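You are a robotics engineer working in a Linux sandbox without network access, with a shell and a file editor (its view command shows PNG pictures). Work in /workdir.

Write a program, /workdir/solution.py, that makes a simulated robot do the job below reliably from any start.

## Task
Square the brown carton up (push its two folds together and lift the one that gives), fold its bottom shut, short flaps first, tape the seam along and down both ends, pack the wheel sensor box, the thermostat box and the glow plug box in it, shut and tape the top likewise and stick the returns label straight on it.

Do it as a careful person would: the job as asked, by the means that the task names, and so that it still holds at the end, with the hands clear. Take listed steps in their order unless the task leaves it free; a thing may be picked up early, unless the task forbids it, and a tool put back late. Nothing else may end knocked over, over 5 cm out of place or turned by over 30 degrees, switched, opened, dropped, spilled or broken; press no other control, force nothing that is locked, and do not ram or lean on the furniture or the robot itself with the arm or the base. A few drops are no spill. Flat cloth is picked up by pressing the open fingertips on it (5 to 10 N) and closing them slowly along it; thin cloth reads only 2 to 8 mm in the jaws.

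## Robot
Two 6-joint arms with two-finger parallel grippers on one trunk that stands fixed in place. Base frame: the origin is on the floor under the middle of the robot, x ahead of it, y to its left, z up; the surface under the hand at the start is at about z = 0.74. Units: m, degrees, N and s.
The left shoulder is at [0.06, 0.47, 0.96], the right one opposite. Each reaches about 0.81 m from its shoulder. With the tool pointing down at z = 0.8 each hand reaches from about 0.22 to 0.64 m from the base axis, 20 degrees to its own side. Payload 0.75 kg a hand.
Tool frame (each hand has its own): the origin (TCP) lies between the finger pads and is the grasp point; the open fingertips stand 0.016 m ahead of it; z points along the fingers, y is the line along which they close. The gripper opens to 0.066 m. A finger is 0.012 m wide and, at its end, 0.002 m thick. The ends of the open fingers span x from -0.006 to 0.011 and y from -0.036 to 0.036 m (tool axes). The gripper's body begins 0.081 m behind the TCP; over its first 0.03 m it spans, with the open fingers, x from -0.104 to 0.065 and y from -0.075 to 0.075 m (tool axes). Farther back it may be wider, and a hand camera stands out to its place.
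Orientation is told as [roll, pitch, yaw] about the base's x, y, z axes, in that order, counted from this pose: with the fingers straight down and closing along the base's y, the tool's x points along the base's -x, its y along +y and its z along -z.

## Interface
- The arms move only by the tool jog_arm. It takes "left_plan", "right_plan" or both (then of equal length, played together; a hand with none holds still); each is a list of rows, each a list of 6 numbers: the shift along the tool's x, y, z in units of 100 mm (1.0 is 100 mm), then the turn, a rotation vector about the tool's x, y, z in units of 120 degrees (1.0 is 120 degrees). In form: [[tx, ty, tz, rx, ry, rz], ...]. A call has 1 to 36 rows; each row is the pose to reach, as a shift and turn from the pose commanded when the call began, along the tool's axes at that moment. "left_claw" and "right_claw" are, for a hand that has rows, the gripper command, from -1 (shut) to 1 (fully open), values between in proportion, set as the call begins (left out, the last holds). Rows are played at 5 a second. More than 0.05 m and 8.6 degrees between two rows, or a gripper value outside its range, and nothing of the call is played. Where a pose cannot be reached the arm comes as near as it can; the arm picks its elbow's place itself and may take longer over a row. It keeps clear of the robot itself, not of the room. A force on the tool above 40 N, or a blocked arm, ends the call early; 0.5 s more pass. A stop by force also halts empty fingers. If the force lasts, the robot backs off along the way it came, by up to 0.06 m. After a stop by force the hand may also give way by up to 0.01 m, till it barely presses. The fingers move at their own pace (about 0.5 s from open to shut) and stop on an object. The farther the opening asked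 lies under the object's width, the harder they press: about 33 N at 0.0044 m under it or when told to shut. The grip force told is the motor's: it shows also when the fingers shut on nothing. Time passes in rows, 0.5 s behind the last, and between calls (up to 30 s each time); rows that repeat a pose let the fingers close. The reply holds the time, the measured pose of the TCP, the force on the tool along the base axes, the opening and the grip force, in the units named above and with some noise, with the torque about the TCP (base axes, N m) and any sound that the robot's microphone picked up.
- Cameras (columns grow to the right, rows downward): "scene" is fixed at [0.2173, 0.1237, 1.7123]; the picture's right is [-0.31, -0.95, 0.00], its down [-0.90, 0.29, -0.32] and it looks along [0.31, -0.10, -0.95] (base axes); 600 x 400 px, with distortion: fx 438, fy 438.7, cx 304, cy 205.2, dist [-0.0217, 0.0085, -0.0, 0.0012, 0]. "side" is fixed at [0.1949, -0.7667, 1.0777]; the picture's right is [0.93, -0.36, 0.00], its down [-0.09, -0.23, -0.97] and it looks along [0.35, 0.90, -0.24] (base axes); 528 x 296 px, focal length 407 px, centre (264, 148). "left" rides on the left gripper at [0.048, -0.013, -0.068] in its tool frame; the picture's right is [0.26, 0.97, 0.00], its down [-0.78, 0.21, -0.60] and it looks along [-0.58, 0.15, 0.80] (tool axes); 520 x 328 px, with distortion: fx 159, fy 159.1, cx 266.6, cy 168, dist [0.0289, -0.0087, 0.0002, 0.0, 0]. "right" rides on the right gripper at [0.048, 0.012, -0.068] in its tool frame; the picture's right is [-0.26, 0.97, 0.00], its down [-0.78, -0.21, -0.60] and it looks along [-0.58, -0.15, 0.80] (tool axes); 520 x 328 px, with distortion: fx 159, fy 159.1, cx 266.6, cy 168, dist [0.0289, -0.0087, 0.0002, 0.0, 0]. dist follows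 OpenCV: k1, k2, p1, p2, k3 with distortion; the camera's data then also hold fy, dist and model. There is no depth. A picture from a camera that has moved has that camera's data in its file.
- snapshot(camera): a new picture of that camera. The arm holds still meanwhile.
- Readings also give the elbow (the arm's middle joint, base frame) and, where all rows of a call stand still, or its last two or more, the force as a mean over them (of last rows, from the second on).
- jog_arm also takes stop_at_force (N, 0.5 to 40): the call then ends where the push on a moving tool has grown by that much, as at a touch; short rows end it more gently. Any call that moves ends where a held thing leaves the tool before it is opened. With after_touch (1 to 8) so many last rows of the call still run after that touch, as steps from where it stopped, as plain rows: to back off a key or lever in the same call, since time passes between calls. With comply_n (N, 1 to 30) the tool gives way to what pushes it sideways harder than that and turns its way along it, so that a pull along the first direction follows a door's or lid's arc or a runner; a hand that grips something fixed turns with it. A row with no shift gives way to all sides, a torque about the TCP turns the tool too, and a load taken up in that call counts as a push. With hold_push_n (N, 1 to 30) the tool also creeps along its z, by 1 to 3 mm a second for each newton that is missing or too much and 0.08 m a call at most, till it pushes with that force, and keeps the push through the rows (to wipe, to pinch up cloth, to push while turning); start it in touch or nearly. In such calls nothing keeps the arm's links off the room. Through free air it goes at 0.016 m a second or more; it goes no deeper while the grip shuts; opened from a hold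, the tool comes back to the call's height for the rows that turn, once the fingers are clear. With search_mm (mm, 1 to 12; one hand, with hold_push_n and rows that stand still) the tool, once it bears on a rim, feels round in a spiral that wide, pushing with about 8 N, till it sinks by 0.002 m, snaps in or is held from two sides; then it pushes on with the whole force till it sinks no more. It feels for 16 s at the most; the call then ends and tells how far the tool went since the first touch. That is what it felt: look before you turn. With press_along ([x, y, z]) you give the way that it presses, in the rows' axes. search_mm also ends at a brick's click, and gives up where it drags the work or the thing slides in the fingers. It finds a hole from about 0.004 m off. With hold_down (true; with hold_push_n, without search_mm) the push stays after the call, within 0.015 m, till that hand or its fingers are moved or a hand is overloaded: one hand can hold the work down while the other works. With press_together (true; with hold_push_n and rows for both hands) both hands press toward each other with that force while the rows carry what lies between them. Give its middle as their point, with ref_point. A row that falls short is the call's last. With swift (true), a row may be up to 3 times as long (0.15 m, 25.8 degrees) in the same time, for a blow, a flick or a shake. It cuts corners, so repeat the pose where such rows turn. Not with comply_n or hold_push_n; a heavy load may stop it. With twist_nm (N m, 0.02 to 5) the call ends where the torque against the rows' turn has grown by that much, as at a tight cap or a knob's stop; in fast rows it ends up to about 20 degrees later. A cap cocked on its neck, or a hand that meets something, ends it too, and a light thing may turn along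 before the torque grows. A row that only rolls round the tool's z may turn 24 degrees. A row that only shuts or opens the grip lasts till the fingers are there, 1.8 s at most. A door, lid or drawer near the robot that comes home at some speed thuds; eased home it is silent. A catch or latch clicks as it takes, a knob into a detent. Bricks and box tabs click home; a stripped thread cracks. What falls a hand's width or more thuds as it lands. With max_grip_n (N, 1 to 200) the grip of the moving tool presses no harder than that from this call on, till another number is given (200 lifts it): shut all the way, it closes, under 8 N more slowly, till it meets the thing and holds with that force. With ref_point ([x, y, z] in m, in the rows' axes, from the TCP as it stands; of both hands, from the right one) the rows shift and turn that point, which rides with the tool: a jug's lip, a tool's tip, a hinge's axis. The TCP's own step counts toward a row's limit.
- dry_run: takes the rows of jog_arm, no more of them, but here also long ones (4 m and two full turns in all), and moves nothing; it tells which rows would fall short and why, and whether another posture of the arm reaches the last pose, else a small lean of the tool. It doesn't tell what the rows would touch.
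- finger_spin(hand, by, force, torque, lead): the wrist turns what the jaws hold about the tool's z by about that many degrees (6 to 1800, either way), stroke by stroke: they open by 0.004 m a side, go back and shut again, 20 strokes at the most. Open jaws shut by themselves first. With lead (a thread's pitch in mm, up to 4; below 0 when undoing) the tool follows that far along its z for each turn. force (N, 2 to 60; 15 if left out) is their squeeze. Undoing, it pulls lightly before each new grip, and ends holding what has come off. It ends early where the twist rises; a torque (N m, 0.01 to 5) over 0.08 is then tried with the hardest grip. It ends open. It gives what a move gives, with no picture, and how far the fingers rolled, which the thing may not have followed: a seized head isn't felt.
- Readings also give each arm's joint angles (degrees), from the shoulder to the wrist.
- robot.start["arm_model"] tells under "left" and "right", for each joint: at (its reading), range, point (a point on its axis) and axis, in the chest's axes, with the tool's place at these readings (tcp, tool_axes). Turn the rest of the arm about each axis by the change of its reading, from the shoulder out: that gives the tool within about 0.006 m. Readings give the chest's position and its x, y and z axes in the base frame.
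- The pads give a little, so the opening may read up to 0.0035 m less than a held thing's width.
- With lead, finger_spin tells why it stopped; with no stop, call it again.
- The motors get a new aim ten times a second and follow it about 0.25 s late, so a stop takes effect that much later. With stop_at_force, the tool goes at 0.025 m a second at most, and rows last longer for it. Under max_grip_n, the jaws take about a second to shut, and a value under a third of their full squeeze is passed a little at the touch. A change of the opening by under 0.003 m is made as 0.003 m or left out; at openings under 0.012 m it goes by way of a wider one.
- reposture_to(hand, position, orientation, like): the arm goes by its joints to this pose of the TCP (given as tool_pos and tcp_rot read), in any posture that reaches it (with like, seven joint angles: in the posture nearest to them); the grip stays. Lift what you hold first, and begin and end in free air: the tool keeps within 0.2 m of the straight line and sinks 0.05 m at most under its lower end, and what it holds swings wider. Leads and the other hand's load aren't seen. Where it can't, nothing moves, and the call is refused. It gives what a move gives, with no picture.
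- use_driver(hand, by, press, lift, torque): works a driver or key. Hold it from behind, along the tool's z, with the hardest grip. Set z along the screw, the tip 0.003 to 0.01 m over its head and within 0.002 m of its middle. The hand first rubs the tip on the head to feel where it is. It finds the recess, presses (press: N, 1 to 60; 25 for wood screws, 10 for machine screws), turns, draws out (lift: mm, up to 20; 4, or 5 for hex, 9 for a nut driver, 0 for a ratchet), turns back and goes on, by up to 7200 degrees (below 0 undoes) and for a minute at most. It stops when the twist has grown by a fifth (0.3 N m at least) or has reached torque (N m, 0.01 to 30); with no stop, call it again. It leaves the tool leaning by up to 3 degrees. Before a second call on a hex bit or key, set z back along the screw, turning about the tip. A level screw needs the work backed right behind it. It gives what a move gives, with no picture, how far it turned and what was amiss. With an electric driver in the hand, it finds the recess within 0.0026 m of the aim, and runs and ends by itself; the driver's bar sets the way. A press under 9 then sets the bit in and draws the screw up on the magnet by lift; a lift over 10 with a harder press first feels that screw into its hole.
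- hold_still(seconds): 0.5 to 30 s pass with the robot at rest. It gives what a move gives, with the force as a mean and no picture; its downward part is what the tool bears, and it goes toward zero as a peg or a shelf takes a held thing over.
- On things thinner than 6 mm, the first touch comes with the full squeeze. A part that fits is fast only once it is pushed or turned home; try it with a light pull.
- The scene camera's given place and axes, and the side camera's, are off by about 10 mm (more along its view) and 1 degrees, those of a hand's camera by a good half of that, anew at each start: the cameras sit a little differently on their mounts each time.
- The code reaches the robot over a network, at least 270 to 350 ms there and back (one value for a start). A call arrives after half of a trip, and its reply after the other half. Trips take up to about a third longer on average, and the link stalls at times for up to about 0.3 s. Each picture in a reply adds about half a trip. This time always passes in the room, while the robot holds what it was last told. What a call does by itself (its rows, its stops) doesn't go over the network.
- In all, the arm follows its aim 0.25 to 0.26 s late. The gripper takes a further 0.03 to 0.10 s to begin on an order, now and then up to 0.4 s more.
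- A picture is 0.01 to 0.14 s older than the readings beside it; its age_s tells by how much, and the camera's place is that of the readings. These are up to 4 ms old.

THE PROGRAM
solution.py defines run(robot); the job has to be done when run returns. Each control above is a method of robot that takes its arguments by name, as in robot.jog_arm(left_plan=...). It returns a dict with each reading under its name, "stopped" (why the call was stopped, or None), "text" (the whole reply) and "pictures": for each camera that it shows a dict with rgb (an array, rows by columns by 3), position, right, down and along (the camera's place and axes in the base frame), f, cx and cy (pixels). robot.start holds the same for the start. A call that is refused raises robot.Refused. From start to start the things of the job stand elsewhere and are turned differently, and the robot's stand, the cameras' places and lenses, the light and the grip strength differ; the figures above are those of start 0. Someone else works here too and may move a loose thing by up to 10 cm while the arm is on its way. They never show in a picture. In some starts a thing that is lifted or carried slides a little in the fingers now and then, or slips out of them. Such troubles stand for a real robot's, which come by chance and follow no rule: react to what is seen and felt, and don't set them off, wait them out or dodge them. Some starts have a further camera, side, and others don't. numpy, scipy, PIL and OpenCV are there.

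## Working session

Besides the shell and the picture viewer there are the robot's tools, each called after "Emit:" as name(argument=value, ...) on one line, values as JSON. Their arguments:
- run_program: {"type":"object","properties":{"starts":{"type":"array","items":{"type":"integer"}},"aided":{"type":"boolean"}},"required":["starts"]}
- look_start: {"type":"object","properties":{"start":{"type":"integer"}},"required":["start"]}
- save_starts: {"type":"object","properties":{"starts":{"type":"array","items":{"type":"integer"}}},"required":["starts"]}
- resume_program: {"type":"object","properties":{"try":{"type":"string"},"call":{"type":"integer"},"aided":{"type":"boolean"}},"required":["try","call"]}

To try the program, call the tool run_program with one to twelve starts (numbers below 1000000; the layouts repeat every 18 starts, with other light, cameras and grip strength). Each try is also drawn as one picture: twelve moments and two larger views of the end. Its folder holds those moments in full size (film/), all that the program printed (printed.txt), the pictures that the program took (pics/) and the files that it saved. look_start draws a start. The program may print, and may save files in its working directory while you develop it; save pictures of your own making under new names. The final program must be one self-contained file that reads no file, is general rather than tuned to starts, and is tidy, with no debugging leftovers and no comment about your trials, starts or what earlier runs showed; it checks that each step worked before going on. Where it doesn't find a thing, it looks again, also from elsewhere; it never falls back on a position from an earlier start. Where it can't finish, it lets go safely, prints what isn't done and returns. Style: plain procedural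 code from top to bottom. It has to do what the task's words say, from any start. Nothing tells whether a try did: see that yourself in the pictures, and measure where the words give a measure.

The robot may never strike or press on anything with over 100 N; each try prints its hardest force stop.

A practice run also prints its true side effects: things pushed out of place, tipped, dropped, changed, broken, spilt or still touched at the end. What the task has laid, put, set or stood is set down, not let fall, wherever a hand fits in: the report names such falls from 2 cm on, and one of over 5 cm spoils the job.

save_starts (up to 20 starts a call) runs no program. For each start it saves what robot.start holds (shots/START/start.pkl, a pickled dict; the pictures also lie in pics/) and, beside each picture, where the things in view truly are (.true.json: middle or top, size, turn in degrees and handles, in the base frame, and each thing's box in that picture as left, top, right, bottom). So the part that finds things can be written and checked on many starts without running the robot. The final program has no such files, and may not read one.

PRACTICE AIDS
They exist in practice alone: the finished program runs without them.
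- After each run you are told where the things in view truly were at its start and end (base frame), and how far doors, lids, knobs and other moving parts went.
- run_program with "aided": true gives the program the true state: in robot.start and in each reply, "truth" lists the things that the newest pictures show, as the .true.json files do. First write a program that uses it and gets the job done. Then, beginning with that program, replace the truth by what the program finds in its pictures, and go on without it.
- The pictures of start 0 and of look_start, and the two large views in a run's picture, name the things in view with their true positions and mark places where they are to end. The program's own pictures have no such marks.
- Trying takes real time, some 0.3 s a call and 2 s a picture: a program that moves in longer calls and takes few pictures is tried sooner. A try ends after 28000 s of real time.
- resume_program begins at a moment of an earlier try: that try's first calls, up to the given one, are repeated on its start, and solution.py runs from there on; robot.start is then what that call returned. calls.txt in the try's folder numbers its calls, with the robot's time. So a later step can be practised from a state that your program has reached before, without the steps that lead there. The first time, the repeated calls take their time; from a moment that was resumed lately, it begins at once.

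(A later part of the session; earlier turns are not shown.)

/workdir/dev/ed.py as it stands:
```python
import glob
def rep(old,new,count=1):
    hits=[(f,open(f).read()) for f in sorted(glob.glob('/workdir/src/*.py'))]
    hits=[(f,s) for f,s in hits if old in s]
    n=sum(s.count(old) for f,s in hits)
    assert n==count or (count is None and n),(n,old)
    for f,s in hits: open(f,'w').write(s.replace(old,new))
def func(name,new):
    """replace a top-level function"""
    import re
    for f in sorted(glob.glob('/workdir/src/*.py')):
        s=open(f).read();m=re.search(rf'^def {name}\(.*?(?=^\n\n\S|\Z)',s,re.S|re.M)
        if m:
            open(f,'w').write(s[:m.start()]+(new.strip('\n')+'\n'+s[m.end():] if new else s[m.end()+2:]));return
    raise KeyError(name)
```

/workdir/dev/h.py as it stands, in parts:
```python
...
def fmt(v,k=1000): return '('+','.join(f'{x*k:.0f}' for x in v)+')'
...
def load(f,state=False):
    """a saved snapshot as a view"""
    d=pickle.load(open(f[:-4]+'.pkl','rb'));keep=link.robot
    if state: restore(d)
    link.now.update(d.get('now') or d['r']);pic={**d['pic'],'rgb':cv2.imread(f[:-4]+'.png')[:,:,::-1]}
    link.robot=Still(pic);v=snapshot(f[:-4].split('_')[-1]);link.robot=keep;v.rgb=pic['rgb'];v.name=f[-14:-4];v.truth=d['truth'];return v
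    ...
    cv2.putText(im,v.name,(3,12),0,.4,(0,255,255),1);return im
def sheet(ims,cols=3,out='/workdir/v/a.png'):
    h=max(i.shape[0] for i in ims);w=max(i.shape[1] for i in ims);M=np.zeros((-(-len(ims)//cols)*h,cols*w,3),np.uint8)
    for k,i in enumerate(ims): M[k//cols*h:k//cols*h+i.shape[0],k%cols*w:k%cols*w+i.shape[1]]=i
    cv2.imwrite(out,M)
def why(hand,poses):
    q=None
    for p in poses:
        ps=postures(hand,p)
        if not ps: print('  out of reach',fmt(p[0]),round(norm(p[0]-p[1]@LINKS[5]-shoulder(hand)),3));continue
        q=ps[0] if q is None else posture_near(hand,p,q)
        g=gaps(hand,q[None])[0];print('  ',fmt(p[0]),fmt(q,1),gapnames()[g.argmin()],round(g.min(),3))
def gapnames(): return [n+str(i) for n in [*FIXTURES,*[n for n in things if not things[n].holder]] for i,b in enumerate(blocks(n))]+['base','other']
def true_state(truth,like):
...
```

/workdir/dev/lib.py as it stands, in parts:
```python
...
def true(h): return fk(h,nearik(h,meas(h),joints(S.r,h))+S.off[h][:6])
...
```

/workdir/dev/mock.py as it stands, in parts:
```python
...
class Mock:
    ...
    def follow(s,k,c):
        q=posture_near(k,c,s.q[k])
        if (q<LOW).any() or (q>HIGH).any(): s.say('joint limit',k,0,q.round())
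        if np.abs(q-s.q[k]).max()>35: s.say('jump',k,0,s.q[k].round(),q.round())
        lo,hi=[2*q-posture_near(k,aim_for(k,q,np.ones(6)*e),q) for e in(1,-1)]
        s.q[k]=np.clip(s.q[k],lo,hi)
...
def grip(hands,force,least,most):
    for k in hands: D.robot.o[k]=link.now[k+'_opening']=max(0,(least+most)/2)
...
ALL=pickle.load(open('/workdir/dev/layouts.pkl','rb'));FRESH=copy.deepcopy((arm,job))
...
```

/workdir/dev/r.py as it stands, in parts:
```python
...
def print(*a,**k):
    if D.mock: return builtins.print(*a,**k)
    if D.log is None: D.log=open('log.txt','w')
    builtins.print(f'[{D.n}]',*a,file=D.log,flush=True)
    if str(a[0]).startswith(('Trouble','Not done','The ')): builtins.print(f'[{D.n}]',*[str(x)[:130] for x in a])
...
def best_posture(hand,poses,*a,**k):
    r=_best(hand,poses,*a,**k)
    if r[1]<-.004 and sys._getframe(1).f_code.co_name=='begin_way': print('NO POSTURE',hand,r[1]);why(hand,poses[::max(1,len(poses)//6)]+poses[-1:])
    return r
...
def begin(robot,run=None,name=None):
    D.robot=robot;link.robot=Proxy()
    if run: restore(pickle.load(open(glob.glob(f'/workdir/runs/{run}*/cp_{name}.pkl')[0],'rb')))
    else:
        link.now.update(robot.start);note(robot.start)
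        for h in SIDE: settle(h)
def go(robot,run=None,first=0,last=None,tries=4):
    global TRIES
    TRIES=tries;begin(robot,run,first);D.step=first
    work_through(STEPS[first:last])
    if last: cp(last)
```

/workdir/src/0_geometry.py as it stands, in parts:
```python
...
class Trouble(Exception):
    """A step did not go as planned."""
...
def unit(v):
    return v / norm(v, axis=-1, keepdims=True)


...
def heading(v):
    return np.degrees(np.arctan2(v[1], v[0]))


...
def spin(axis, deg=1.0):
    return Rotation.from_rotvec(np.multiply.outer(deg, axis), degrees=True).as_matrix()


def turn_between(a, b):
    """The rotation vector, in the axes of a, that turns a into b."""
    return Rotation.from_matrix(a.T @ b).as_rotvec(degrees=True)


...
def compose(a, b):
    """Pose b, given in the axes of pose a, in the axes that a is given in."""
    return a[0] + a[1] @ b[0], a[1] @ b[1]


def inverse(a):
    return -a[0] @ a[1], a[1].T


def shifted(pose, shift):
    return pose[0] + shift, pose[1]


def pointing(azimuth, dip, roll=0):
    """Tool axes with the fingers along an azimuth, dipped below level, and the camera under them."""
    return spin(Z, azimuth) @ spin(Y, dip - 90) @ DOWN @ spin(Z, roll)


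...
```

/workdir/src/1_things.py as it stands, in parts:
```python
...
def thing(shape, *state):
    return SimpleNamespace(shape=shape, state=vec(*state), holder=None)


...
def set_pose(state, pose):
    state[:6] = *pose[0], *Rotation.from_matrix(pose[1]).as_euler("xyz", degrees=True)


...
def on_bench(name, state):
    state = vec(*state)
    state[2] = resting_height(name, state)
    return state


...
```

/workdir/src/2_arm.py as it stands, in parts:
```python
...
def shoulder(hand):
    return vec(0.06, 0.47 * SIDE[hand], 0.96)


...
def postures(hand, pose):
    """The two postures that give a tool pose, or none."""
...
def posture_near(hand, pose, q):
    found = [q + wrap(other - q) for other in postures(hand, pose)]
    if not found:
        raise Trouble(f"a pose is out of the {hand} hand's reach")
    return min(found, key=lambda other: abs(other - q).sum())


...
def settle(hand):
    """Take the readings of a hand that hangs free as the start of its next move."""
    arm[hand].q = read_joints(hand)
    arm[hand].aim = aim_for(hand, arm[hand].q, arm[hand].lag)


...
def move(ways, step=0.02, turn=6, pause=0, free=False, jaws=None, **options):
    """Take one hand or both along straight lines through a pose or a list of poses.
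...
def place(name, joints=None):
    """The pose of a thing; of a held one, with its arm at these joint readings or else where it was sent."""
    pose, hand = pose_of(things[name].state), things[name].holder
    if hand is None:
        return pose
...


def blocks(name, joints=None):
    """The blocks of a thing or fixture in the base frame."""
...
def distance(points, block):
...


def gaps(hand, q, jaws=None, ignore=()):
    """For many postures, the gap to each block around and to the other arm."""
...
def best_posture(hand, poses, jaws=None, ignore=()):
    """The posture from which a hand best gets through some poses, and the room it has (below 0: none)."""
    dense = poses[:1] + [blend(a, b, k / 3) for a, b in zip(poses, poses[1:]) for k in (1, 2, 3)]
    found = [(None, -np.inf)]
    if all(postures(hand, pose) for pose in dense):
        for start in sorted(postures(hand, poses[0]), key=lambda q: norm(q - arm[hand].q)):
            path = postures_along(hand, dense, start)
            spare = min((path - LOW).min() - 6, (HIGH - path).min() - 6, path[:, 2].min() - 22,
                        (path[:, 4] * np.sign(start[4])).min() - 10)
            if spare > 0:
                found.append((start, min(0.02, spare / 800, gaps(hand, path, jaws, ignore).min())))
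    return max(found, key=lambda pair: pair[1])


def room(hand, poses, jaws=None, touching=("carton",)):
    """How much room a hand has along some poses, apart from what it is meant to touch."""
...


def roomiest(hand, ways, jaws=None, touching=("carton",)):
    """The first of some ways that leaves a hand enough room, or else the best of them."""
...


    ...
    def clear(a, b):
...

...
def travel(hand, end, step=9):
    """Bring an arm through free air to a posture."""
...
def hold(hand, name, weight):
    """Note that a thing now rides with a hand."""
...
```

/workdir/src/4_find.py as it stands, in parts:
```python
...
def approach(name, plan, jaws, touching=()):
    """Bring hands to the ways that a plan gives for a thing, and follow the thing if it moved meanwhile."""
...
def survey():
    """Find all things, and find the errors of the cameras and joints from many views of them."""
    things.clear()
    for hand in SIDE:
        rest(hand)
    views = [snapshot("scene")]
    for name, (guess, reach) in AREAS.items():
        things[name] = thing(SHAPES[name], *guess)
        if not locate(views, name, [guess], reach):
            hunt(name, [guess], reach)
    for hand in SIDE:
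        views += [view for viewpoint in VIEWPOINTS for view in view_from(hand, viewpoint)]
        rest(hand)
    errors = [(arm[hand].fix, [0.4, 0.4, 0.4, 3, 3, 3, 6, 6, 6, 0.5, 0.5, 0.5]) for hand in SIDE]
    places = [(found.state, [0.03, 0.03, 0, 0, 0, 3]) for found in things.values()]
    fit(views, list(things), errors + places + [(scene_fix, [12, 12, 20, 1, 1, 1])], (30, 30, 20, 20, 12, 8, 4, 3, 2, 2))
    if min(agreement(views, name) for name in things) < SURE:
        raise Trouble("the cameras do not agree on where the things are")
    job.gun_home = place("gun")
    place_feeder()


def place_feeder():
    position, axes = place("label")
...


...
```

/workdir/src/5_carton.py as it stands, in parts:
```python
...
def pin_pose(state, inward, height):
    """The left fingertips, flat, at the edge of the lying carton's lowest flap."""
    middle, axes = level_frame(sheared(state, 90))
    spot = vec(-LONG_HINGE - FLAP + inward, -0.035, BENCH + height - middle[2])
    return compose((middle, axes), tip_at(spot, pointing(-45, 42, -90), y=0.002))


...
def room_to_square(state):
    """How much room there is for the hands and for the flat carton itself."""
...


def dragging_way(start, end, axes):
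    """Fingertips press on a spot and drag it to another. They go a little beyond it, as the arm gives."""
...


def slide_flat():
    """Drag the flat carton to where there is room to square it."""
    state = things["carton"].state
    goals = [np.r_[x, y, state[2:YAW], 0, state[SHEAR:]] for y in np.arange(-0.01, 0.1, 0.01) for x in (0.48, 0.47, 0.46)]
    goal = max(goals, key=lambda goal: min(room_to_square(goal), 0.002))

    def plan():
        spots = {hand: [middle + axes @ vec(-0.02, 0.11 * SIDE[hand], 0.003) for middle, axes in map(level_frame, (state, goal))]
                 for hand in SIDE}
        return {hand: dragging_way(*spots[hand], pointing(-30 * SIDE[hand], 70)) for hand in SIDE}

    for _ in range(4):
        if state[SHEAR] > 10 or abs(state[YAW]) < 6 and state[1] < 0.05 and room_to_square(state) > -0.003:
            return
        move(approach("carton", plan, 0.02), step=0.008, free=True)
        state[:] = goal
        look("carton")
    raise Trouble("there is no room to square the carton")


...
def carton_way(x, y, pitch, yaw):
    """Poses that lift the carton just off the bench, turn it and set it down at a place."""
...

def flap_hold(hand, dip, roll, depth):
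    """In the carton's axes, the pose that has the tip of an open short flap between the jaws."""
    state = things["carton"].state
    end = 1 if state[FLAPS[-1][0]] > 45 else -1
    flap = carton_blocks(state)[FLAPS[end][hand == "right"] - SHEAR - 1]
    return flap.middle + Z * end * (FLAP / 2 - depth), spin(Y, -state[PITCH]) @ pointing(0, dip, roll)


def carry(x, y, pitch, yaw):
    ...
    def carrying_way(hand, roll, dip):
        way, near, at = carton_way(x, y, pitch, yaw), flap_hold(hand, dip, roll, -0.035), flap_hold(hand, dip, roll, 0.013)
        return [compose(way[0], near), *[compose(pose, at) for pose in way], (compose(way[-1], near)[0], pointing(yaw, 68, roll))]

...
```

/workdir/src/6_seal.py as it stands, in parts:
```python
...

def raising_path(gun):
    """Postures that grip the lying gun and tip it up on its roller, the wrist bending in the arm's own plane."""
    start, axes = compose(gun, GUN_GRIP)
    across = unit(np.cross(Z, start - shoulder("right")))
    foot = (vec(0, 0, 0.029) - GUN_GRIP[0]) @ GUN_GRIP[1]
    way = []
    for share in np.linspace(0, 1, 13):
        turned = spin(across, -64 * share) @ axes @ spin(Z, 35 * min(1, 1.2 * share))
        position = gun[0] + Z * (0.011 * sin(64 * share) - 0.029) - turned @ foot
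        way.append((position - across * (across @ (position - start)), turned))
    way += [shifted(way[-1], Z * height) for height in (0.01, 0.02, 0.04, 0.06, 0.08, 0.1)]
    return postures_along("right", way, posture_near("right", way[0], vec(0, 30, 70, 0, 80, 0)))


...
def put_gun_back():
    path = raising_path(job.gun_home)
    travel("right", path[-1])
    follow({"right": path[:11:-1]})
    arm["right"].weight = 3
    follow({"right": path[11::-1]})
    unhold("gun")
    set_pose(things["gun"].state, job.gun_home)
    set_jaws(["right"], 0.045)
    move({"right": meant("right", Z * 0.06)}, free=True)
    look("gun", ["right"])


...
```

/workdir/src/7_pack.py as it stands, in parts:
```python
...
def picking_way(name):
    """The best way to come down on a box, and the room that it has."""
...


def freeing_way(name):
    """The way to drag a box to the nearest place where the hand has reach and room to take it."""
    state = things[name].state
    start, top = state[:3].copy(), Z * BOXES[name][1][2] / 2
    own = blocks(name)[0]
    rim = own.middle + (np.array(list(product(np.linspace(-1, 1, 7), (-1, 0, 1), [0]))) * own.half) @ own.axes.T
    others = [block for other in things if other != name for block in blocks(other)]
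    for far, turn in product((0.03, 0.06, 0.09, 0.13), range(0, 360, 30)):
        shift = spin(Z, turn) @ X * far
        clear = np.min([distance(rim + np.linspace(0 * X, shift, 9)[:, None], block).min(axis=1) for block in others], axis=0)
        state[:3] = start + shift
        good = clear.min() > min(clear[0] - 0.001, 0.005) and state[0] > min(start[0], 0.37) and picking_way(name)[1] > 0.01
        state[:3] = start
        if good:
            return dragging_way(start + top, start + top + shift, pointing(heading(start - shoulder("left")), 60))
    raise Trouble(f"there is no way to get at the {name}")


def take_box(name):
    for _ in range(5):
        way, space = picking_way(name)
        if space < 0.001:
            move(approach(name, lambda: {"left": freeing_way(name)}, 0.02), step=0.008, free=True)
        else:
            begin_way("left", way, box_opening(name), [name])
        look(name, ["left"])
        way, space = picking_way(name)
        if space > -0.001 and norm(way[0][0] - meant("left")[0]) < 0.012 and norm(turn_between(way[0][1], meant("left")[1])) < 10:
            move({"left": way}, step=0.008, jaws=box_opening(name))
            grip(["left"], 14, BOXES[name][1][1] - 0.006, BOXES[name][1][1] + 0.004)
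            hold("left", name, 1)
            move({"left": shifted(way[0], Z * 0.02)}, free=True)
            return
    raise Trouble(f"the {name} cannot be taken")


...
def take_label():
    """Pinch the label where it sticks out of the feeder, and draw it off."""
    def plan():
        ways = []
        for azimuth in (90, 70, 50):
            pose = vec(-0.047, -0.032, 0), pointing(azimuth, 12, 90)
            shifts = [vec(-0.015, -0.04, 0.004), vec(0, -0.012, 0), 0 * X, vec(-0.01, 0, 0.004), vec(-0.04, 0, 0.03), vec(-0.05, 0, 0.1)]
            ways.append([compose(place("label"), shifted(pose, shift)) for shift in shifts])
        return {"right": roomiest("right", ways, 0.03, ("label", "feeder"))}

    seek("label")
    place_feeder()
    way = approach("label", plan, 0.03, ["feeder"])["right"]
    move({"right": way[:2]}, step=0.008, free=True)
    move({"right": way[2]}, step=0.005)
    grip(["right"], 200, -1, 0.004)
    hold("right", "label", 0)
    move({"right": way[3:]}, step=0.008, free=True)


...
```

```bash
cd /workdir/dev && export OMP_NUM_THREADS=1 && cat > /tmp/a.py <<'EOF'
import sys; sys.argv=['x']
exec(open('/workdir/dev/mock.py').read())
begin(Mock())
import itertools
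for i in range(18):
    things.clear()
    for n,s in ALL[i].items(): things[n]=thing(SHAPES[n],*s)
    things['carton'].state[:]=on_bench('carton',[*WORK[:2],0,0,360,WORK[2],90,90,90,90,90,0,0,0,0])
    o=[]
    for n in BOXES:
        a=picking_way(n)[1];keep={m:things.pop(m) for m in BOXES if m!=n};b=picking_way(n)[1];things.update(keep)
        o.append(f"{n[0]} {fmt(things[n].state[[0,1,5]]*V(1,1,.001))} {a*1000:.0f}/{b*1000:.0f}")
    print(i,*o)
im=np.full((3*260,6*260,3),255,np.uint8)
for i in range(18):
    things.clear()
    for n,s in ALL[i].items(): things[n]=thing(SHAPES[n],*s)
    t=np.full((258,258,3),235,np.uint8)
    for n,c in(('carton',(90,140,180)),('leaflet',(0,0,0)),*zip(BOXES,((160,150,0),(160,0,130),(0,130,255)))):
        for b in blocks(n):
            P=b.middle+(np.array(list(product((-1,1),repeat=3)))*b.half)@b.axes.T
            cv2.fillConvexPoly(t,cv2.convexHull(np.int32(np.c_[(.6-P[:,1])*430,(.8-P[:,0])*430])),c)
    cv2.putText(t,str(i),(3,15),0,.5,(0,0,255),1);im[i//6*260:i//6*260+258,i%6*260:i%6*260+258]=t
cv2.imwrite('/workdir/v/a.png',cv2.resize(im,None,fx=.7,fy=.7,interpolation=cv2.INTER_AREA))
EOF
python3 /tmp/a.py | tail -18
```

```text
0 w (374,247,-176) 19/19 g (623,282,59) 0/0 t (511,342,-53) 20/20
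1 w (369,326,-115) 20/20 g (580,343,-174) 20/20 t (508,246,143) 20/20
2 w (355,306,128) 4/4 g (650,334,60) -inf/-inf t (467,246,22) 20/20
3 w (540,288,-61) 20/20 g (497,391,172) 8/8 t (281,350,-110) 19/19
4 w (359,312,-43) -inf/-inf g (538,305,118) 20/20 t (645,322,-175) 16/16
5 w (377,348,-92) 20/20 g (607,357,-140) 19/19 t (494,237,-141) 20/20
6 w (364,289,73) 20/20 g (680,249,13) -inf/-inf t (494,259,-63) 20/20
7 w (353,289,137) -inf/-inf g (413,416,74) 20/20 t (455,260,-87) 15/20
8 w (354,370,-91) 20/20 g (477,395,152) 9/9 t (605,369,118) 20/20
9 w (595,383,-8) 20/20 g (596,251,-46) 19/19 t (481,369,-150) 20/20
10 w (423,237,-172) 20/20 g (597,332,-98) 11/11 t (470,325,-157) 20/20
11 w (275,307,-81) 16/16 g (406,430,145) 9/9 t (401,259,-73) 20/20
12 w (428,380,-163) 12/12 g (575,259,-76) 19/19 t (455,254,81) 20/20
13 w (371,366,-170) 8/8 g (635,346,-85) 4/4 t (494,252,-161) 20/20
14 w (401,359,-11) -inf/-inf g (532,361,-124) 20/20 t (420,247,171) 13/13
15 w (404,362,173) -inf/-inf g (627,277,-83) 4/4 t (462,237,87) 20/20
16 w (377,229,0) 17/18 g (590,281,-174) 20/20 t (437,324,-152) 20/20
17 w (370,302,10) 17/17 g (594,353,111) 20/20 t (470,275,-96) 9/20
```

View /workdir/v/a.png

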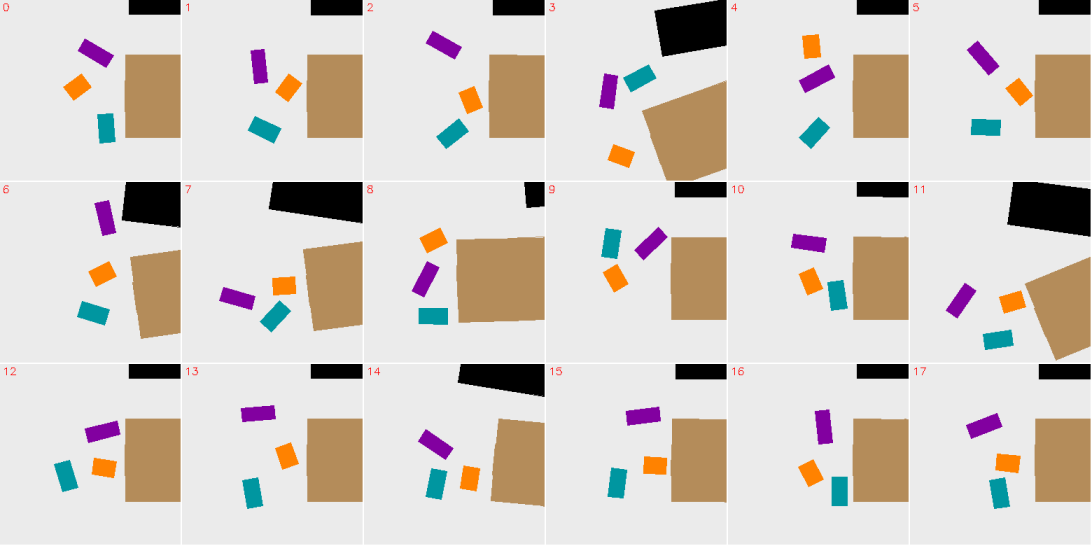

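```bash
cd /workdir/dev && export OMP_NUM_THREADS=1 && cat > /tmp/a.py <<'EOF'
import sys; sys.argv=['x']
exec(open('/workdir/dev/mock.py').read())
begin(Mock())
for i,n in((4,'wheel sensor box'),(14,'wheel sensor box'),(0,'glow plug box'),(2,'glow plug box'),(6,'glow plug box')):
    things.clear()
    for m,s in ALL[i].items(): things[m]=thing(SHAPES[m],*s)
    state=things[n].state;print(i,state)
    why('left',[(state[:3]+Z*h,pointing(state[YAW]+t,70)) for t in(0,180) for h in(.069,.014)])
EOF
python3 /tmp/a.py | tail -28
```

```text
4 [  0.359   0.312   0.758   0.      0.    -43.   ]
   (359,312,827) (24,6,137,19,20,-36) wheel sensor box0 0.038
   (359,312,772) (24,17,138,44,9,-62) wheel sensor box0 0.004
   (359,312,827) (30,24,107,-5,69,-190) wheel sensor box0 0.038
   (359,312,772) (30,31,107,-5,61,-189) wheel sensor box0 0.004
14 [  0.401   0.359   0.758   0.      0.    -11.   ]
   (401,359,827) (20,8,133,-9,19,17) wheel sensor box0 0.038
   (401,359,772) (20,19,134,-21,8,29) wheel sensor box0 0.004
   (401,359,827) (17,27,101,2,72,185) wheel sensor box0 0.038
   (401,359,772) (17,34,102,2,64,185) wheel sensor box0 0.004
0 [ 0.623  0.282  0.754  0.     0.    59.   ]
   (623,282,823) (25,59,42,-20,78,88) glow plug box0 0.042
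   (623,282,768) (25,63,43,-21,72,90) glow plug box0 0.007
  out of reach (623,282,823) 0.614
  out of reach (623,282,768) 0.612
2 [ 0.65   0.334  0.754  0.     0.    60.   ]
   (650,334,823) (19,61,36,-20,79,83) glow plug box0 0.042
   (650,334,768) (19,66,38,-21,73,85) glow plug box0 0.007
  out of reach (650,334,823) 0.631
  out of reach (650,334,768) 0.629
6 [ 0.68   0.249  0.754  0.     0.    13.   ]
   (680,249,823) (23,69,20,-12,74,38) leaflet0 0.026
   (680,249,768) (23,73,24,-13,67,39) glow plug box0 0.007
  out of reach (680,249,823) 0.718
  out of reach (680,249,768) 0.717
```

```bash
cd /workdir/dev && python3 - <<'EOF'
from ed import *
rep("np.sign(start[4])).min() - 10)","np.sign(start[4])).min() - 6)")
func('freeing_way','''
def freeing_shift(name):
    """The shortest shift that brings a box to where the hand has reach and room to take it."""
    state, own = things[name].state, blocks(name)[0]
    rim = own.middle + (np.array(list(product(np.linspace(-1, 1, 7), (-1, 0, 1), [0]))) * own.half) @ own.axes.T
    others = [block for other in things if other != name for block in blocks(other)]
    for far, turn in product((0.03, 0.06, 0.09, 0.13, 0.18), range(0, 360, 30)):
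        shift = spin(Z, state[YAW] + turn) @ X * far
        clear = np.min([distance(rim + np.linspace(0 * X, shift, 9)[:, None], block).min(axis=1) for block in others], axis=0)
        state[:3] = own.middle + shift
        good = clear.min() > min(clear[0] - 0.001, 0.005) and state[0] > min(own.middle[0], 0.37) and picking_way(name)[1] > 0.008
        state[:3] = own.middle
        if good:
            return shift
    raise Trouble(f"there is no way to get at the {name}")


def drag_box(name):
    state = things[name].state

    def plan():
        shift = freeing_shift(name)
        spot = state[:3] + Z * BOXES[name][1][2] / 2 - unit(shift) * 0.006
        ways = [dragging_way(spot, spot + shift, pointing(heading(spot - shoulder("left")) + turn, dip))
                for turn, dip in product((0, 30, -30), (60, 80, 50, 40))]
        return {"left": roomiest("left", ways, 0.015, [name])}

    move(approach(name, plan, 0.015), step=0.008, free=True)
    state[:3] += freeing_shift(name)
''')
rep('''move(approach(name, lambda: {"left": freeing_way(name)}, 0.02), step=0.008, free=True)''','drag_box(name)')
EOF
export OMP_NUM_THREADS=1 && (python3 mock.py 0 2 3 6 2>&1 | cut -c1-150 > /tmp/m1 & python3 mock.py 7 8 11 14 2>&1 | cut -c1-150 > /tmp/m2; wait; cat /tmp/m1 /tmp/m2 | grep -v "^pin\|^tape\|^Not done")
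```

```text
--- layout 0
The carton is packed, taped and labelled.
   seal:179>draw_tape:144>roll:126 other right -0.011
   seal:179>draw_tape:147 other right -0.013
   stick_label:151>take_label:137 feeder right -0.038
calls 234 robot 798s cpu 29s
--- layout 2
The carton is packed, taped and labelled.
   seal:179>draw_tape:144>roll:126 other right -0.011
   seal:179>draw_tape:147 other right -0.013
   stick_label:151>take_label:137 feeder right -0.038
calls 234 robot 797s cpu 30s
--- layout 3
NO POSTURE right -0.036968503589022664
   (229,-446,819) (-40,38,136,40,83,-86) trunk0 -0.008
   (239,-415,815) (-33,39,137,47,80,-87) trunk0 0.002
   (237,-404,815) (-31,39,139,49,79,-88) trunk0 -0.0
   (227,-405,819) (-32,38,141,47,79,-89) trunk0 -0.01
   (198,-411,845) (-38,31,147,42,80,-88) base -0.014
   (188,-412,915) (-40,12,151,39,92,-79) base -0.037
   (188,-412,915) (-40,12,151,39,92,-79) base -0.037
raised at stick_label:151>take_label:132>approach:103>begin_way:331
Trouble while sticking the label on: the right hand has no room or reach for its work.
   square_up:113 trunk left -0.005
   stand_bottom_up:10>stand_up:169>carry:152>approach:103>begin_way:335>travel:309 trunk left -0.004
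   stand_bottom_up:10>stand_up:169>carry:152>approach:103>begin_way:335>travel:309 trunk right -0.004
   stand_bottom_up:10>stand_up:169>carry:153 trunk left -0.004
   stand_bottom_up:10>stand_up:169>carry:153 trunk right -0.003
   seal:179>draw_tape:144>roll:126 other right -0.011
   seal:179>draw_tape:147 other right -0.013
calls 209 robot 708s cpu 27s
--- layout 6
The carton is packed, taped and labelled.
   seal:179>draw_tape:144>roll:126 other right -0.011
   seal:179>draw_tape:147 other right -0.013
   stick_label:151>take_label:137 feeder right -0.038
calls 235 robot 796s cpu 30s
--- layout 7
NO POSTURE right -inf
   (243,-434,819) (-43,38,142,51,78,-90) trunk0 -0.014
   (260,-408,815) (-35,39,142,59,77,-91) trunk0 0.003
   (261,-396,815) (-33,39,143,62,77,-92) trunk0 0.004
   (251,-395,819) (-34,38,145,61,76,-93) trunk0 -0.006
   (221,-393,845) (-39,31,152,56,76,-93) base -0.014
   (211,-392,915) (-40,9,157,52,87,-78) base -0.038
   (211,-392,915) (-40,9,157,52,87,-78) base -0.038
raised at stick_label:151>take_label:132>approach:103>begin_way:331
Trouble while sticking the label on: the right hand has no room or reach for its work.
   seal:179>draw_tape:144>roll:126 other right -0.011
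   seal:179>draw_tape:147 other right -0.013
calls 207 robot 702s cpu 27s
--- layout 8
NO POSTURE right -inf
   (329,-376,819) (-24,38,148,93,78,-96) bench0 0.017
   (354,-357,815) (-17,39,144,100,79,-93) feeder0 0.009
   (360,-346,815) (-14,39,144,103,79,-93) feeder0 0.009
   (351,-342,819) (-13,38,146,104,79,-94) bench0 0.017
   (324,-329,845) (-11,31,154,106,79,-95) label0 0.026
   (315,-324,915) (-10,8,158,103,75,-77) base 0.03
   (315,-324,915) (-10,8,158,103,75,-77) base 0.03
raised at stick_label:151>take_label:132>approach:103>begin_way:331
Trouble while sticking the label on: the right hand has no room or reach for its work.
   seal:179>draw_tape:144>roll:126 other right -0.011
   seal:179>draw_tape:147 other right -0.013
calls 207 robot 708s cpu 27s
--- layout 11
NO POSTURE left -0.009747922007968968
   (351,72,817) (58,29,100,-16,34,40) carton8 0.051
   (351,72,755) (58,37,100,-21,26,45) carton8 -0.004
   (446,208,755) (35,33,109,-5,18,10) carton4 -0.006
   (440,200,763) (36,32,109,-7,19,12) carton4 -0.0
   (440,200,817) (36,24,108,-5,27,10) thermostat box0 0.03
   (440,200,817) (36,24,108,-5,27,10) thermostat box0 0.03
raised at square_up:101>slide_flat:75>approach:103>begin_way:331
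Trouble while squaring the carton: the left hand has no room or reach for its work.
calls 24 robot 87s cpu 2s
--- layout 14
NO POSTURE left -0.02652687299088502
   (312,237,829) (76,34,142,-103,75,-5) trunk0 -0.027
   (360,237,843) (65,31,139,-112,72,-9) carton0 -0.006
   (363,198,925) (63,7,129,-81,49,-56) carton3 -0.003
   (365,160,987) (59,4,107,-38,55,-103) carton3 0.056
   (378,122,1020) (53,15,79,-13,76,-125) carton3 0.088
   (399,122,1022) (45,29,56,3,98,-135) carton3 0.089
   (410,122,995) (41,38,47,10,106,-137) carton3 0.063
   (410,122,1043) (52,17,74,-18,76,-126) carton3 0.111
raised at stand_bottom_up:10>stand_up:169>carry:152>approach:103>begin_way:331
Trouble while standing it bottom up: the left hand has no room or reach for its work.
calls 44 robot 163s cpu 3s
```

```bash
cd /workdir/dev && python3 - <<'EOF'
from ed import *
rep("flap_hold(hand, dip, roll, -0.035)","flap_hold(hand, dip + 12, roll, -0.03)")
rep('''    goals = [np.r_[x, y, state[2:YAW], 0, state[SHEAR:]] for y in np.arange(-0.01, 0.1, 0.01) for x in (0.48, 0.47, 0.46)]
''','''    goals = [np.r_[x, y, state[2:YAW], yaw, state[SHEAR:]]
             for y, yaw, x in product(np.arange(-0.01, 0.06, 0.01), (0, -5, 5), (0.48, 0.465, 0.45))]
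''')
rep('abs(state[YAW]) < 6 and','abs(state[YAW]) < 8 and')
rep('''move(approach("carton", plan, 0.02), step''','''move(approach("carton", plan, 0.02, BOXES), step''')
rep("pointing(-45, 42, -90)","pointing(-50, 45, -90)")
rep("for azimuth in (90, 70, 50):","for azimuth in (90, 100, 70, 50):")
rep("[vec(-0.015, -0.04, 0.004), vec(0, -0.012, 0), 0 * X, vec(-0.01, 0, 0.004), vec(-0.04, 0, 0.03), vec(-0.05, 0, 0.1)]",
    "[vec(-0.004, -0.04, 0.004), vec(0, -0.012, 0), 0 * X, vec(-0.004, 0, 0.004), vec(0, 0, 0.04), vec(0.04, 0, 0.11)]")
rep('''            spare = min((path - LOW).min() - 6, (HIGH - path).min() - 6, path[:, 2].min() - 22,
                        (path[:, 4] * np.sign(start[4])).min() - 6)
''','''            read = path - arm[hand].fix[:6]
            spare = min((read - LOW).min() - 4, (HIGH - read).min() - 4, read[:, 2].min() - 22,
                        (read[:, 4] * np.sign(start[4])).min() - 5, (path[:, 4] * np.sign(start[4])).min() - 5)
''')
EOF
sed -i "s/QUIET=/QUIET=('take_label','feeder'),('draw_tape','other'),/" mock.py
cat > mk.sh <<'EOF'
#!/bin/bash
export OMP_NUM_THREADS=1; cd /workdir/dev
printf '%s\n' "$@" | xargs -P2 -I{} sh -c 'python3 mock.py {} > /tmp/mk_{} 2>&1'
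for i in "$@"; do cut -c1-150 /tmp/mk_$i | grep -v "^pin\|^tape\|^Not done\|^calls" | tr '\n' '\r' | sed 's/\rThe carton is packed, taped and labelled./ OK/' | tr '\r' '\n'; done
EOF
chmod +x mk.sh; ./mk.sh $(seq 0 17)
```

```text
--- layout 0
NO POSTURE right -0.01190758747362972
   (285,-13,829) (83,43,88,-64,67,125) trunk0 -0.012
   (328,-16,843) (80,47,87,-77,72,130) carton1 -0.006
   (335,-52,925) (73,26,94,-55,62,105) carton3 0.024
   (347,-88,987) (63,16,88,-28,67,74) carton1 0.088
   (369,-122,1020) (51,18,74,-6,83,52) carton11 0.133
   (396,-122,1022) (43,34,49,8,106,44) carton9 0.132
   (410,-122,995) (39,45,36,15,116,44) carton9 0.114
   (410,-122,1038) (52,17,74,-18,75,54) carton11 0.143
raised at stand_bottom_up:10>stand_up:170>carry:153>approach:103>begin_way:332
Trouble while standing it bottom up: the right hand has no room or reach for its work.
--- layout 1
NO POSTURE right -0.01190758747362972
   (285,-13,829) (83,43,88,-64,67,125) trunk0 -0.012
   (328,-16,843) (80,47,87,-77,72,130) carton1 -0.006
   (335,-52,925) (73,26,94,-55,62,105) carton3 0.024
   (347,-88,987) (63,16,88,-28,67,74) carton1 0.088
   (369,-122,1020) (51,18,74,-6,83,52) carton11 0.133
   (396,-122,1022) (43,34,49,8,106,44) carton9 0.132
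   (410,-122,995) (39,45,36,15,116,44) carton9 0.114
   (410,-122,1038) (52,17,74,-18,75,54) carton11 0.143
raised at stand_bottom_up:10>stand_up:170>carry:153>approach:103>begin_way:332
Trouble while standing it bottom up: the right hand has no room or reach for its work.
--- layout 2
NO POSTURE right -0.01190758747362972
   (285,-13,829) (83,43,88,-64,67,125) trunk0 -0.012
   (328,-16,843) (80,47,87,-77,72,130) carton1 -0.006
   (335,-52,925) (73,26,94,-55,62,105) carton3 0.024
   (347,-88,987) (63,16,88,-28,67,74) carton1 0.088
   (369,-122,1020) (51,18,74,-6,83,52) carton11 0.133
   (396,-122,1022) (43,34,49,8,106,44) carton9 0.132
   (410,-122,995) (39,45,36,15,116,44) carton9 0.114
   (410,-122,1038) (52,17,74,-18,75,54) carton11 0.143
raised at stand_bottom_up:10>stand_up:170>carry:153>approach:103>begin_way:332
Trouble while standing it bottom up: the right hand has no room or reach for its work.
--- layout 3
raised at turn_over:17>stand_up:170>carry:153>approach:103>begin_way:336>travel:309>route:285
Trouble while turning the carton over: the left arm finds no clear way.
--- layout 4
NO POSTURE right -0.01190758747362972
   (285,-13,829) (83,43,88,-64,67,125) trunk0 -0.012
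   (328,-16,843) (80,47,87,-77,72,130) carton1 -0.006
   (335,-52,925) (73,26,94,-55,62,105) carton3 0.024
   (347,-88,987) (63,16,88,-28,67,74) carton1 0.088
   (369,-122,1020) (51,18,74,-6,83,52) carton11 0.133
   (396,-122,1022) (43,34,49,8,106,44) carton9 0.132
   (410,-122,995) (39,45,36,15,116,44) carton9 0.114
   (410,-122,1038) (52,17,74,-18,75,54) carton11 0.143
raised at stand_bottom_up:10>stand_up:170>carry:153>approach:103>begin_way:332
Trouble while standing it bottom up: the right hand has no room or reach for its work.
--- layout 5
NO POSTURE right -0.01190758747362972
   (285,-13,829) (83,43,88,-64,67,125) trunk0 -0.012
   (328,-16,843) (80,47,87,-77,72,130) carton1 -0.006
   (335,-52,925) (73,26,94,-55,62,105) carton3 0.024
   (347,-88,987) (63,16,88,-28,67,74) carton1 0.088
   (369,-122,1020) (51,18,74,-6,83,52) carton11 0.133
   (396,-122,1022) (43,34,49,8,106,44) carton9 0.132
   (410,-122,995) (39,45,36,15,116,44) carton9 0.114
   (410,-122,1038) (52,17,74,-18,75,54) carton11 0.143
raised at stand_bottom_up:10>stand_up:170>carry:153>approach:103>begin_way:332
Trouble while standing it bottom up: the right hand has no room or reach for its work.
--- layout 6
raised at turn_over:17>stand_up:170>carry:153>approach:103>begin_way:336>travel:309>route:285
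Trouble while turning the carton over: the left arm finds no clear way.
--- layout 7
NO POSTURE left -0.017408034750931087
   (279,162,829) (83,31,124,-78,67,152) trunk0 -0.017
   (321,168,843) (78,36,123,-89,75,157) carton0 -0.006
   (330,153,925) (72,13,119,-70,59,123) carton3 -0.003
   (344,139,987) (64,7,103,-38,60,83) carton3 0.056
   (368,122,1020) (54,14,80,-13,76,56) carton3 0.088
   (395,122,1022) (45,28,57,3,97,45) carton3 0.089
   (410,122,995) (41,38,47,10,106,43) carton11 0.063
   (410,122,1038) (52,17,74,-18,75,54) carton11 0.106
raised at stand_bottom_up:10>stand_up:170>carry:153>approach:103>begin_way:332
Trouble while standing it bottom up: the left hand has no room or reach for its work.
--- layout 8
NO POSTURE right -0.011907587473629692
   (285,-33,829) (82,41,94,-66,65,128) trunk0 -0.012
   (328,-36,843) (80,44,93,-78,71,133) carton1 -0.006
   (335,-65,925) (73,23,97,-56,60,106) carton1 0.019
   (347,-94,987) (63,15,89,-28,66,74) carton3 0.079
   (369,-122,1020) (51,18,74,-6,83,52) carton11 0.12
   (396,-122,1022) (43,34,49,8,106,44) carton11 0.118
   (410,-122,995) (39,45,36,15,116,44) carton9 0.099
   (410,-122,1038) (52,17,74,-18,75,54) carton11 0.131
raised at stand_bottom_up:10>stand_up:170>carry:153>approach:103>begin_way:332
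Trouble while standing it bottom up: the right hand has no room or reach for its work.
--- layout 9
NO POSTURE right -0.01190758747362972
   (285,-13,829) (83,43,88,-64,67,125) trunk0 -0.012
   (328,-16,843) (80,47,87,-77,72,130) carton1 -0.006
   (335,-52,925) (73,26,94,-55,62,105) carton3 0.024
   (347,-88,987) (63,16,88,-28,67,74) carton1 0.088
   (369,-122,1020) (51,18,74,-6,83,52) carton11 0.133
   (396,-122,1022) (43,34,49,8,106,44) carton9 0.132
   (410,-122,995) (39,45,36,15,116,44) carton9 0.114
   (410,-122,1038) (52,17,74,-18,75,54) carton11 0.143
raised at stand_bottom_up:10>stand_up:170>carry:153>approach:103>begin_way:332
Trouble while standing it bottom up: the right hand has no room or reach for its work.
--- layout 10
NO POSTURE right -0.01190758747362972
   (285,-13,829) (83,43,88,-64,67,125) trunk0 -0.012
   (328,-16,843) (80,47,87,-77,72,130) carton1 -0.006
   (335,-52,925) (73,26,94,-55,62,105) carton3 0.024
   (347,-88,987) (63,16,88,-28,67,74) carton1 0.088
   (369,-122,1020) (51,18,74,-6,83,52) carton11 0.133
   (396,-122,1022) (43,34,49,8,106,44) carton9 0.132
   (410,-122,995) (39,45,36,15,116,44) carton9 0.114
   (410,-122,1038) (52,17,74,-18,75,54) carton11 0.143
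raised at stand_bottom_up:10>stand_up:170>carry:153>approach:103>begin_way:332
Trouble while standing it bottom up: the right hand has no room or reach for its work.
--- layout 11
raised at turn_over:17>stand_up:170>carry:153>approach:103>begin_way:336>travel:309>route:285
Trouble while turning the carton over: the left arm finds no clear way.
--- layout 12
NO POSTURE right -0.01190758747362972
   (285,-13,829) (83,43,88,-64,67,125) trunk0 -0.012
   (328,-16,843) (80,47,87,-77,72,130) carton1 -0.006
   (335,-52,925) (73,26,94,-55,62,105) carton3 0.024
   (347,-88,987) (63,16,88,-28,67,74) carton1 0.088
   (369,-122,1020) (51,18,74,-6,83,52) carton11 0.133
   (396,-122,1022) (43,34,49,8,106,44) carton9 0.132
   (410,-122,995) (39,45,36,15,116,44) carton9 0.114
   (410,-122,1038) (52,17,74,-18,75,54) carton11 0.143
raised at stand_bottom_up:10>stand_up:170>carry:153>approach:103>begin_way:332
Trouble while standing it bottom up: the right hand has no room or reach for its work.
--- layout 13
NO POSTURE right -0.01190758747362972
   (285,-13,829) (83,43,88,-64,67,125) trunk0 -0.012
   (328,-16,843) (80,47,87,-77,72,130) carton1 -0.006
   (335,-52,925) (73,26,94,-55,62,105) carton3 0.024
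   (347,-88,987) (63,16,88,-28,67,74) carton1 0.088
   (369,-122,1020) (51,18,74,-6,83,52) carton11 0.133
   (396,-122,1022) (43,34,49,8,106,44) carton9 0.132
   (410,-122,995) (39,45,36,15,116,44) carton9 0.114
   (410,-122,1038) (52,17,74,-18,75,54) carton11 0.143
raised at stand_bottom_up:10>stand_up:170>carry:153>approach:103>begin_way:332
Trouble while standing it bottom up: the right hand has no room or reach for its work.
--- layout 14
NO POSTURE right -0.01190758747362972
   (285,-13,829) (83,43,88,-64,67,125) trunk0 -0.012
   (328,-16,843) (80,47,87,-77,72,130) carton1 -0.006
   (335,-52,925) (73,26,94,-55,62,105) carton3 0.024
   (347,-88,987) (63,16,88,-28,67,74) carton1 0.088
   (369,-122,1020) (51,18,74,-6,83,52) carton11 0.133
   (396,-122,1022) (43,34,49,8,106,44) carton9 0.132
   (410,-122,995) (39,45,36,15,116,44) carton9 0.114
   (410,-122,1038) (52,17,74,-18,75,54) carton11 0.143
raised at stand_bottom_up:10>stand_up:170>carry:153>approach:103>begin_way:332
Trouble while standing it bottom up: the right hand has no room or reach for its work.
--- layout 15
NO POSTURE right -0.01190758747362972
   (285,-13,829) (83,43,88,-64,67,125) trunk0 -0.012
   (328,-16,843) (80,47,87,-77,72,130) carton1 -0.006
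   (335,-52,925) (73,26,94,-55,62,105) carton3 0.024
   (347,-88,987) (63,16,88,-28,67,74) carton1 0.088
   (369,-122,1020) (51,18,74,-6,83,52) carton11 0.133
   (396,-122,1022) (43,34,49,8,106,44) carton9 0.132
   (410,-122,995) (39,45,36,15,116,44) carton9 0.114
   (410,-122,1038) (52,17,74,-18,75,54) carton11 0.143
raised at stand_bottom_up:10>stand_up:170>carry:153>approach:103>begin_way:332
Trouble while standing it bottom up: the right hand has no room or reach for its work.
--- layout 16
NO POSTURE right -0.01190758747362972
   (285,-13,829) (83,43,88,-64,67,125) trunk0 -0.012
   (328,-16,843) (80,47,87,-77,72,130) carton1 -0.006
   (335,-52,925) (73,26,94,-55,62,105) carton3 0.024
   (347,-88,987) (63,16,88,-28,67,74) carton1 0.088
   (369,-122,1020) (51,18,74,-6,83,52) carton11 0.133
   (396,-122,1022) (43,34,49,8,106,44) carton9 0.132
   (410,-122,995) (39,45,36,15,116,44) carton9 0.114
   (410,-122,1038) (52,17,74,-18,75,54) carton11 0.143
raised at stand_bottom_up:10>stand_up:170>carry:153>approach:103>begin_way:332
Trouble while standing it bottom up: the right hand has no room or reach for its work.
--- layout 17
NO POSTURE right -0.01190758747362972
   (285,-13,829) (83,43,88,-64,67,125) trunk0 -0.012
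   (328,-16,843) (80,47,87,-77,72,130) carton1 -0.006
   (335,-52,925) (73,26,94,-55,62,105) carton3 0.024
   (347,-88,987) (63,16,88,-28,67,74) carton1 0.088
   (369,-122,1020) (51,18,74,-6,83,52) carton11 0.133
   (396,-122,1022) (43,34,49,8,106,44) carton9 0.132
   (410,-122,995) (39,45,36,15,116,44) carton9 0.114
   (410,-122,1038) (52,17,74,-18,75,54) carton11 0.143
raised at stand_bottom_up:10>stand_up:170>carry:153>approach:103>begin_way:332
Trouble while standing it bottom up: the right hand has no room or reach for its work.
```

```bash
cd /workdir/dev && python3 - <<'EOF'
from ed import *
rep('''for y, yaw, x in product(np.arange(-0.01, 0.06, 0.01), (0, -5, 5), (0.48, 0.465, 0.45))''','''for x, yaw, y in product((0.48, 0.465, 0.45), (0, -5, 5), np.arange(-0.01, 0.05, 0.01))''')
rep('''def flap_hold(hand, dip, roll, depth):''','''def flap_hold(hand, dip, roll):''')
rep('(FLAP / 2 - depth)','(FLAP / 2 - 0.013)')
rep('''        way, near, at = carton_way(x, y, pitch, yaw), flap_hold(hand, dip + 12, roll, -0.03), flap_hold(hand, dip, roll, 0.013)
        return [compose(way[0], near), *[compose(pose, at) for pose in way], (compose(way[-1], near)[0], pointing(yaw, 68, roll))]
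''','''        way = [compose(pose, flap_hold(hand, dip, roll)) for pose in carton_way(x, y, pitch, yaw)]
        return [shifted(way[0], pointing(state[YAW], dip + 20)[:, 2] * -0.055), *way,
                (way[-1][0] + Z * 0.045, pointing(yaw, 68, roll))]
''')
s=open('h.py').read()
a=s.index('def why');b=s.index('def gapnames')
s=s[:a]+'''def why(hand,poses,all=False):
    q=None;L=[]
    for i,p in enumerate(poses):
        ps=postures(hand,p)
        if not ps: L.append((-1,i,'out of reach',fmt(p[0]),round(norm(p[0]-p[1]@LINKS[5]-shoulder(hand)),3)));continue
        q=ps[0] if q is None else posture_near(hand,p,q)
        N=gapnames();g=gaps(hand,q[None])[0]+[n.startswith(('carton','bench','other')) for n in N]
        L.append((min(g.min(),min((q-LOW).min()-4,(HIGH-q).min()-4,q[2]-22,abs(q[4])-5)/100),i,fmt(p[0]),fmt(q,1),N[g.argmin()],round(g.min(),3)))
    for l in L if all else [min(L)]: print('  ',*l[1:])
'''+s[b:]
open('h.py','w').write(s)
s=open('r.py').read().replace('why(hand,poses[::max(1,len(poses)//6)]+poses[-1:])','why(hand,poses)');open('r.py','w').write(s)
EOF
cat > mk.sh <<'EOF'
#!/bin/bash
export OMP_NUM_THREADS=1; cd /workdir/dev
printf '%s\n' "$@" | xargs -P2 -I{} sh -c 'python3 mock.py {} > /tmp/mk_{} 2>&1'
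python3 - "$@" <<'PY'
import sys
G={}
for i in sys.argv[1:]:
    G.setdefault('\n'.join(l[:150] for l in open('/tmp/mk_'+i).read().splitlines()[1:] if not l.startswith(('pin','tape','Not done','calls')))[-1500:].replace('The carton is packed, taped and labelled.','OK'),[]).append(i)
for k,v in G.items(): print('--',*v,k)
PY
EOF
./mk.sh $(seq 0 17)
```

```text
-- 0 1 2 3 4 5 6 8 9 10 11 12 13 15 16 17 OK
-- 7 NO POSTURE left -0.008679358852564958
   0 (281,162,866) (84,26,124,-78,71,149) trunk0 -0.009
raised at stand_bottom_up:10>stand_up:171>carry:154>approach:103>begin_way:332
Trouble while standing it bottom up: the left hand has no room or reach for its work.
-- 14 NO POSTURE right -inf
   1 (653,-370,762) (10,72,25,0,83,-80) gun2 -0.014
raised at seal:178>take_gun:88>approach:103>begin_way:332
Trouble while shutting and taping the bottom: the right hand has no room or reach for its work.
```

```bash
cd /workdir/dev && python3 - <<'EOF'
from ed import *
rep('''        if state[SHEAR] > 10 or abs(state[YAW]) < 8 and state[1] < 0.05 and room_to_square(state) > -0.003:
''','''        near = (abs(state - goal)[[0, 1, YAW]] < (0.012, 0.025, 4)).all()
        if state[SHEAR] > 10 or near and room_to_square(state) > -0.003:
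''')
func('take_gun','''
def gun_way(gun, lean=0):
    """The way down to the lying gun's handle, with the hand leaning toward the robot."""
    position, axes = compose(gun, GUN_GRIP)
    axes = spin(gun[1][:, 0], -lean) @ axes
    return [(position - axes[:, 2] * 0.05, axes), (position, axes)]


def take_gun():
    def plan():
        return {"right": roomiest("right", [gun_way(place("gun"), lean) for lean in range(0, 41, 8)], 0.05, ["gun"])}

    way = approach("gun", plan, 0.05)["right"]
    job.gun_home = place("gun")
    move({"right": way}, step=0.008)
    grip(["right"], 200, 0.017, 0.034)
    hold("right", "gun", 3)
    set_pose(things["gun"].state, inverse(GUN_GRIP))
    path = raising_path(job.gun_home, norm(turn_between(way[1][1], gun_way(job.gun_home)[1][1])))
    follow({"right": path[:13]})
    arm["right"].weight = 5
    follow({"right": path[13:]})
    settle("right")
''')
rep('def raising_path(gun):','def raising_path(gun, lean=0):')
rep('np.linspace(0, 1, 13):','np.linspace(lean / 64, 1, 13):')
rep('''    path = raising_path(job.gun_home)
    travel("right", path[-1])''','''    """Lay the gun where it lay, or as near to there as the upright hand reaches."""
    homes = [shifted(job.gun_home, -X * nearer) for nearer in np.arange(0, 0.15, 0.005)]
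    home = max(homes, key=lambda home: room("right", gun_way(home), 0.05) > 0)
    path = raising_path(home)
    travel("right", path[-1])''')
rep('set_pose(things["gun"].state, job.gun_home)','set_pose(things["gun"].state, home)')
rep('''    job.gun_home = place("gun")
    place_feeder()''','''    place_feeder()''')
EOF
./mk.sh 0 7 14 8
cat > /workdir/solution.py <<'EOF'
exec(open('/workdir/dev/r.py').read())
def run(robot): go(robot,tries=1)
EOF
grep -n "tape\|gun" /workdir/shots/0/pics/*scene.true.json | head -3 | cut -c1-200; python3 -c "
import json,glob
for t in json.load(open(glob.glob('/workdir/shots/0/pics/*scene.true.json')[0])): print(t['name'],t['centre'],t.get('yaw'),t.get('size'))" | grep -v carton
```

```text
-- 0 7 14 8 OKTraceback (most recent call last):
  File "<string>", line 3, in <module>
    for t in json.load(open(glob.glob('/workdir/shots/0/pics/*scene.true.json')[0])): print(t['name'],t['centre'],t.get('yaw'),t.get('size'))
                                                                                            ~^^^^^^^^
TypeError: string indices must be integers, not 'str'
```

```bash
cd /workdir && python3 -c "
import json,glob
d=json.load(open(glob.glob('/workdir/shots/0/pics/*scene.true.json')[0]))
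for t in d.get('things',d.get('truth')): print(t['name'],t['centre'],t.get('yaw'),t.get('size'))" | grep -v carton
```

```text
wheel sensor box [0.374, 0.247, 0.758] -176.0 [0.095, 0.052, 0.036]Traceback (most recent call last):
  File "<string>", line 4, in <module>
    for t in d.get('things',d.get('truth')): print(t['name'],t['centre'],t.get('yaw'),t.get('size'))
                                                             ~^^^^^^^^^^
KeyError: 'centre'
```

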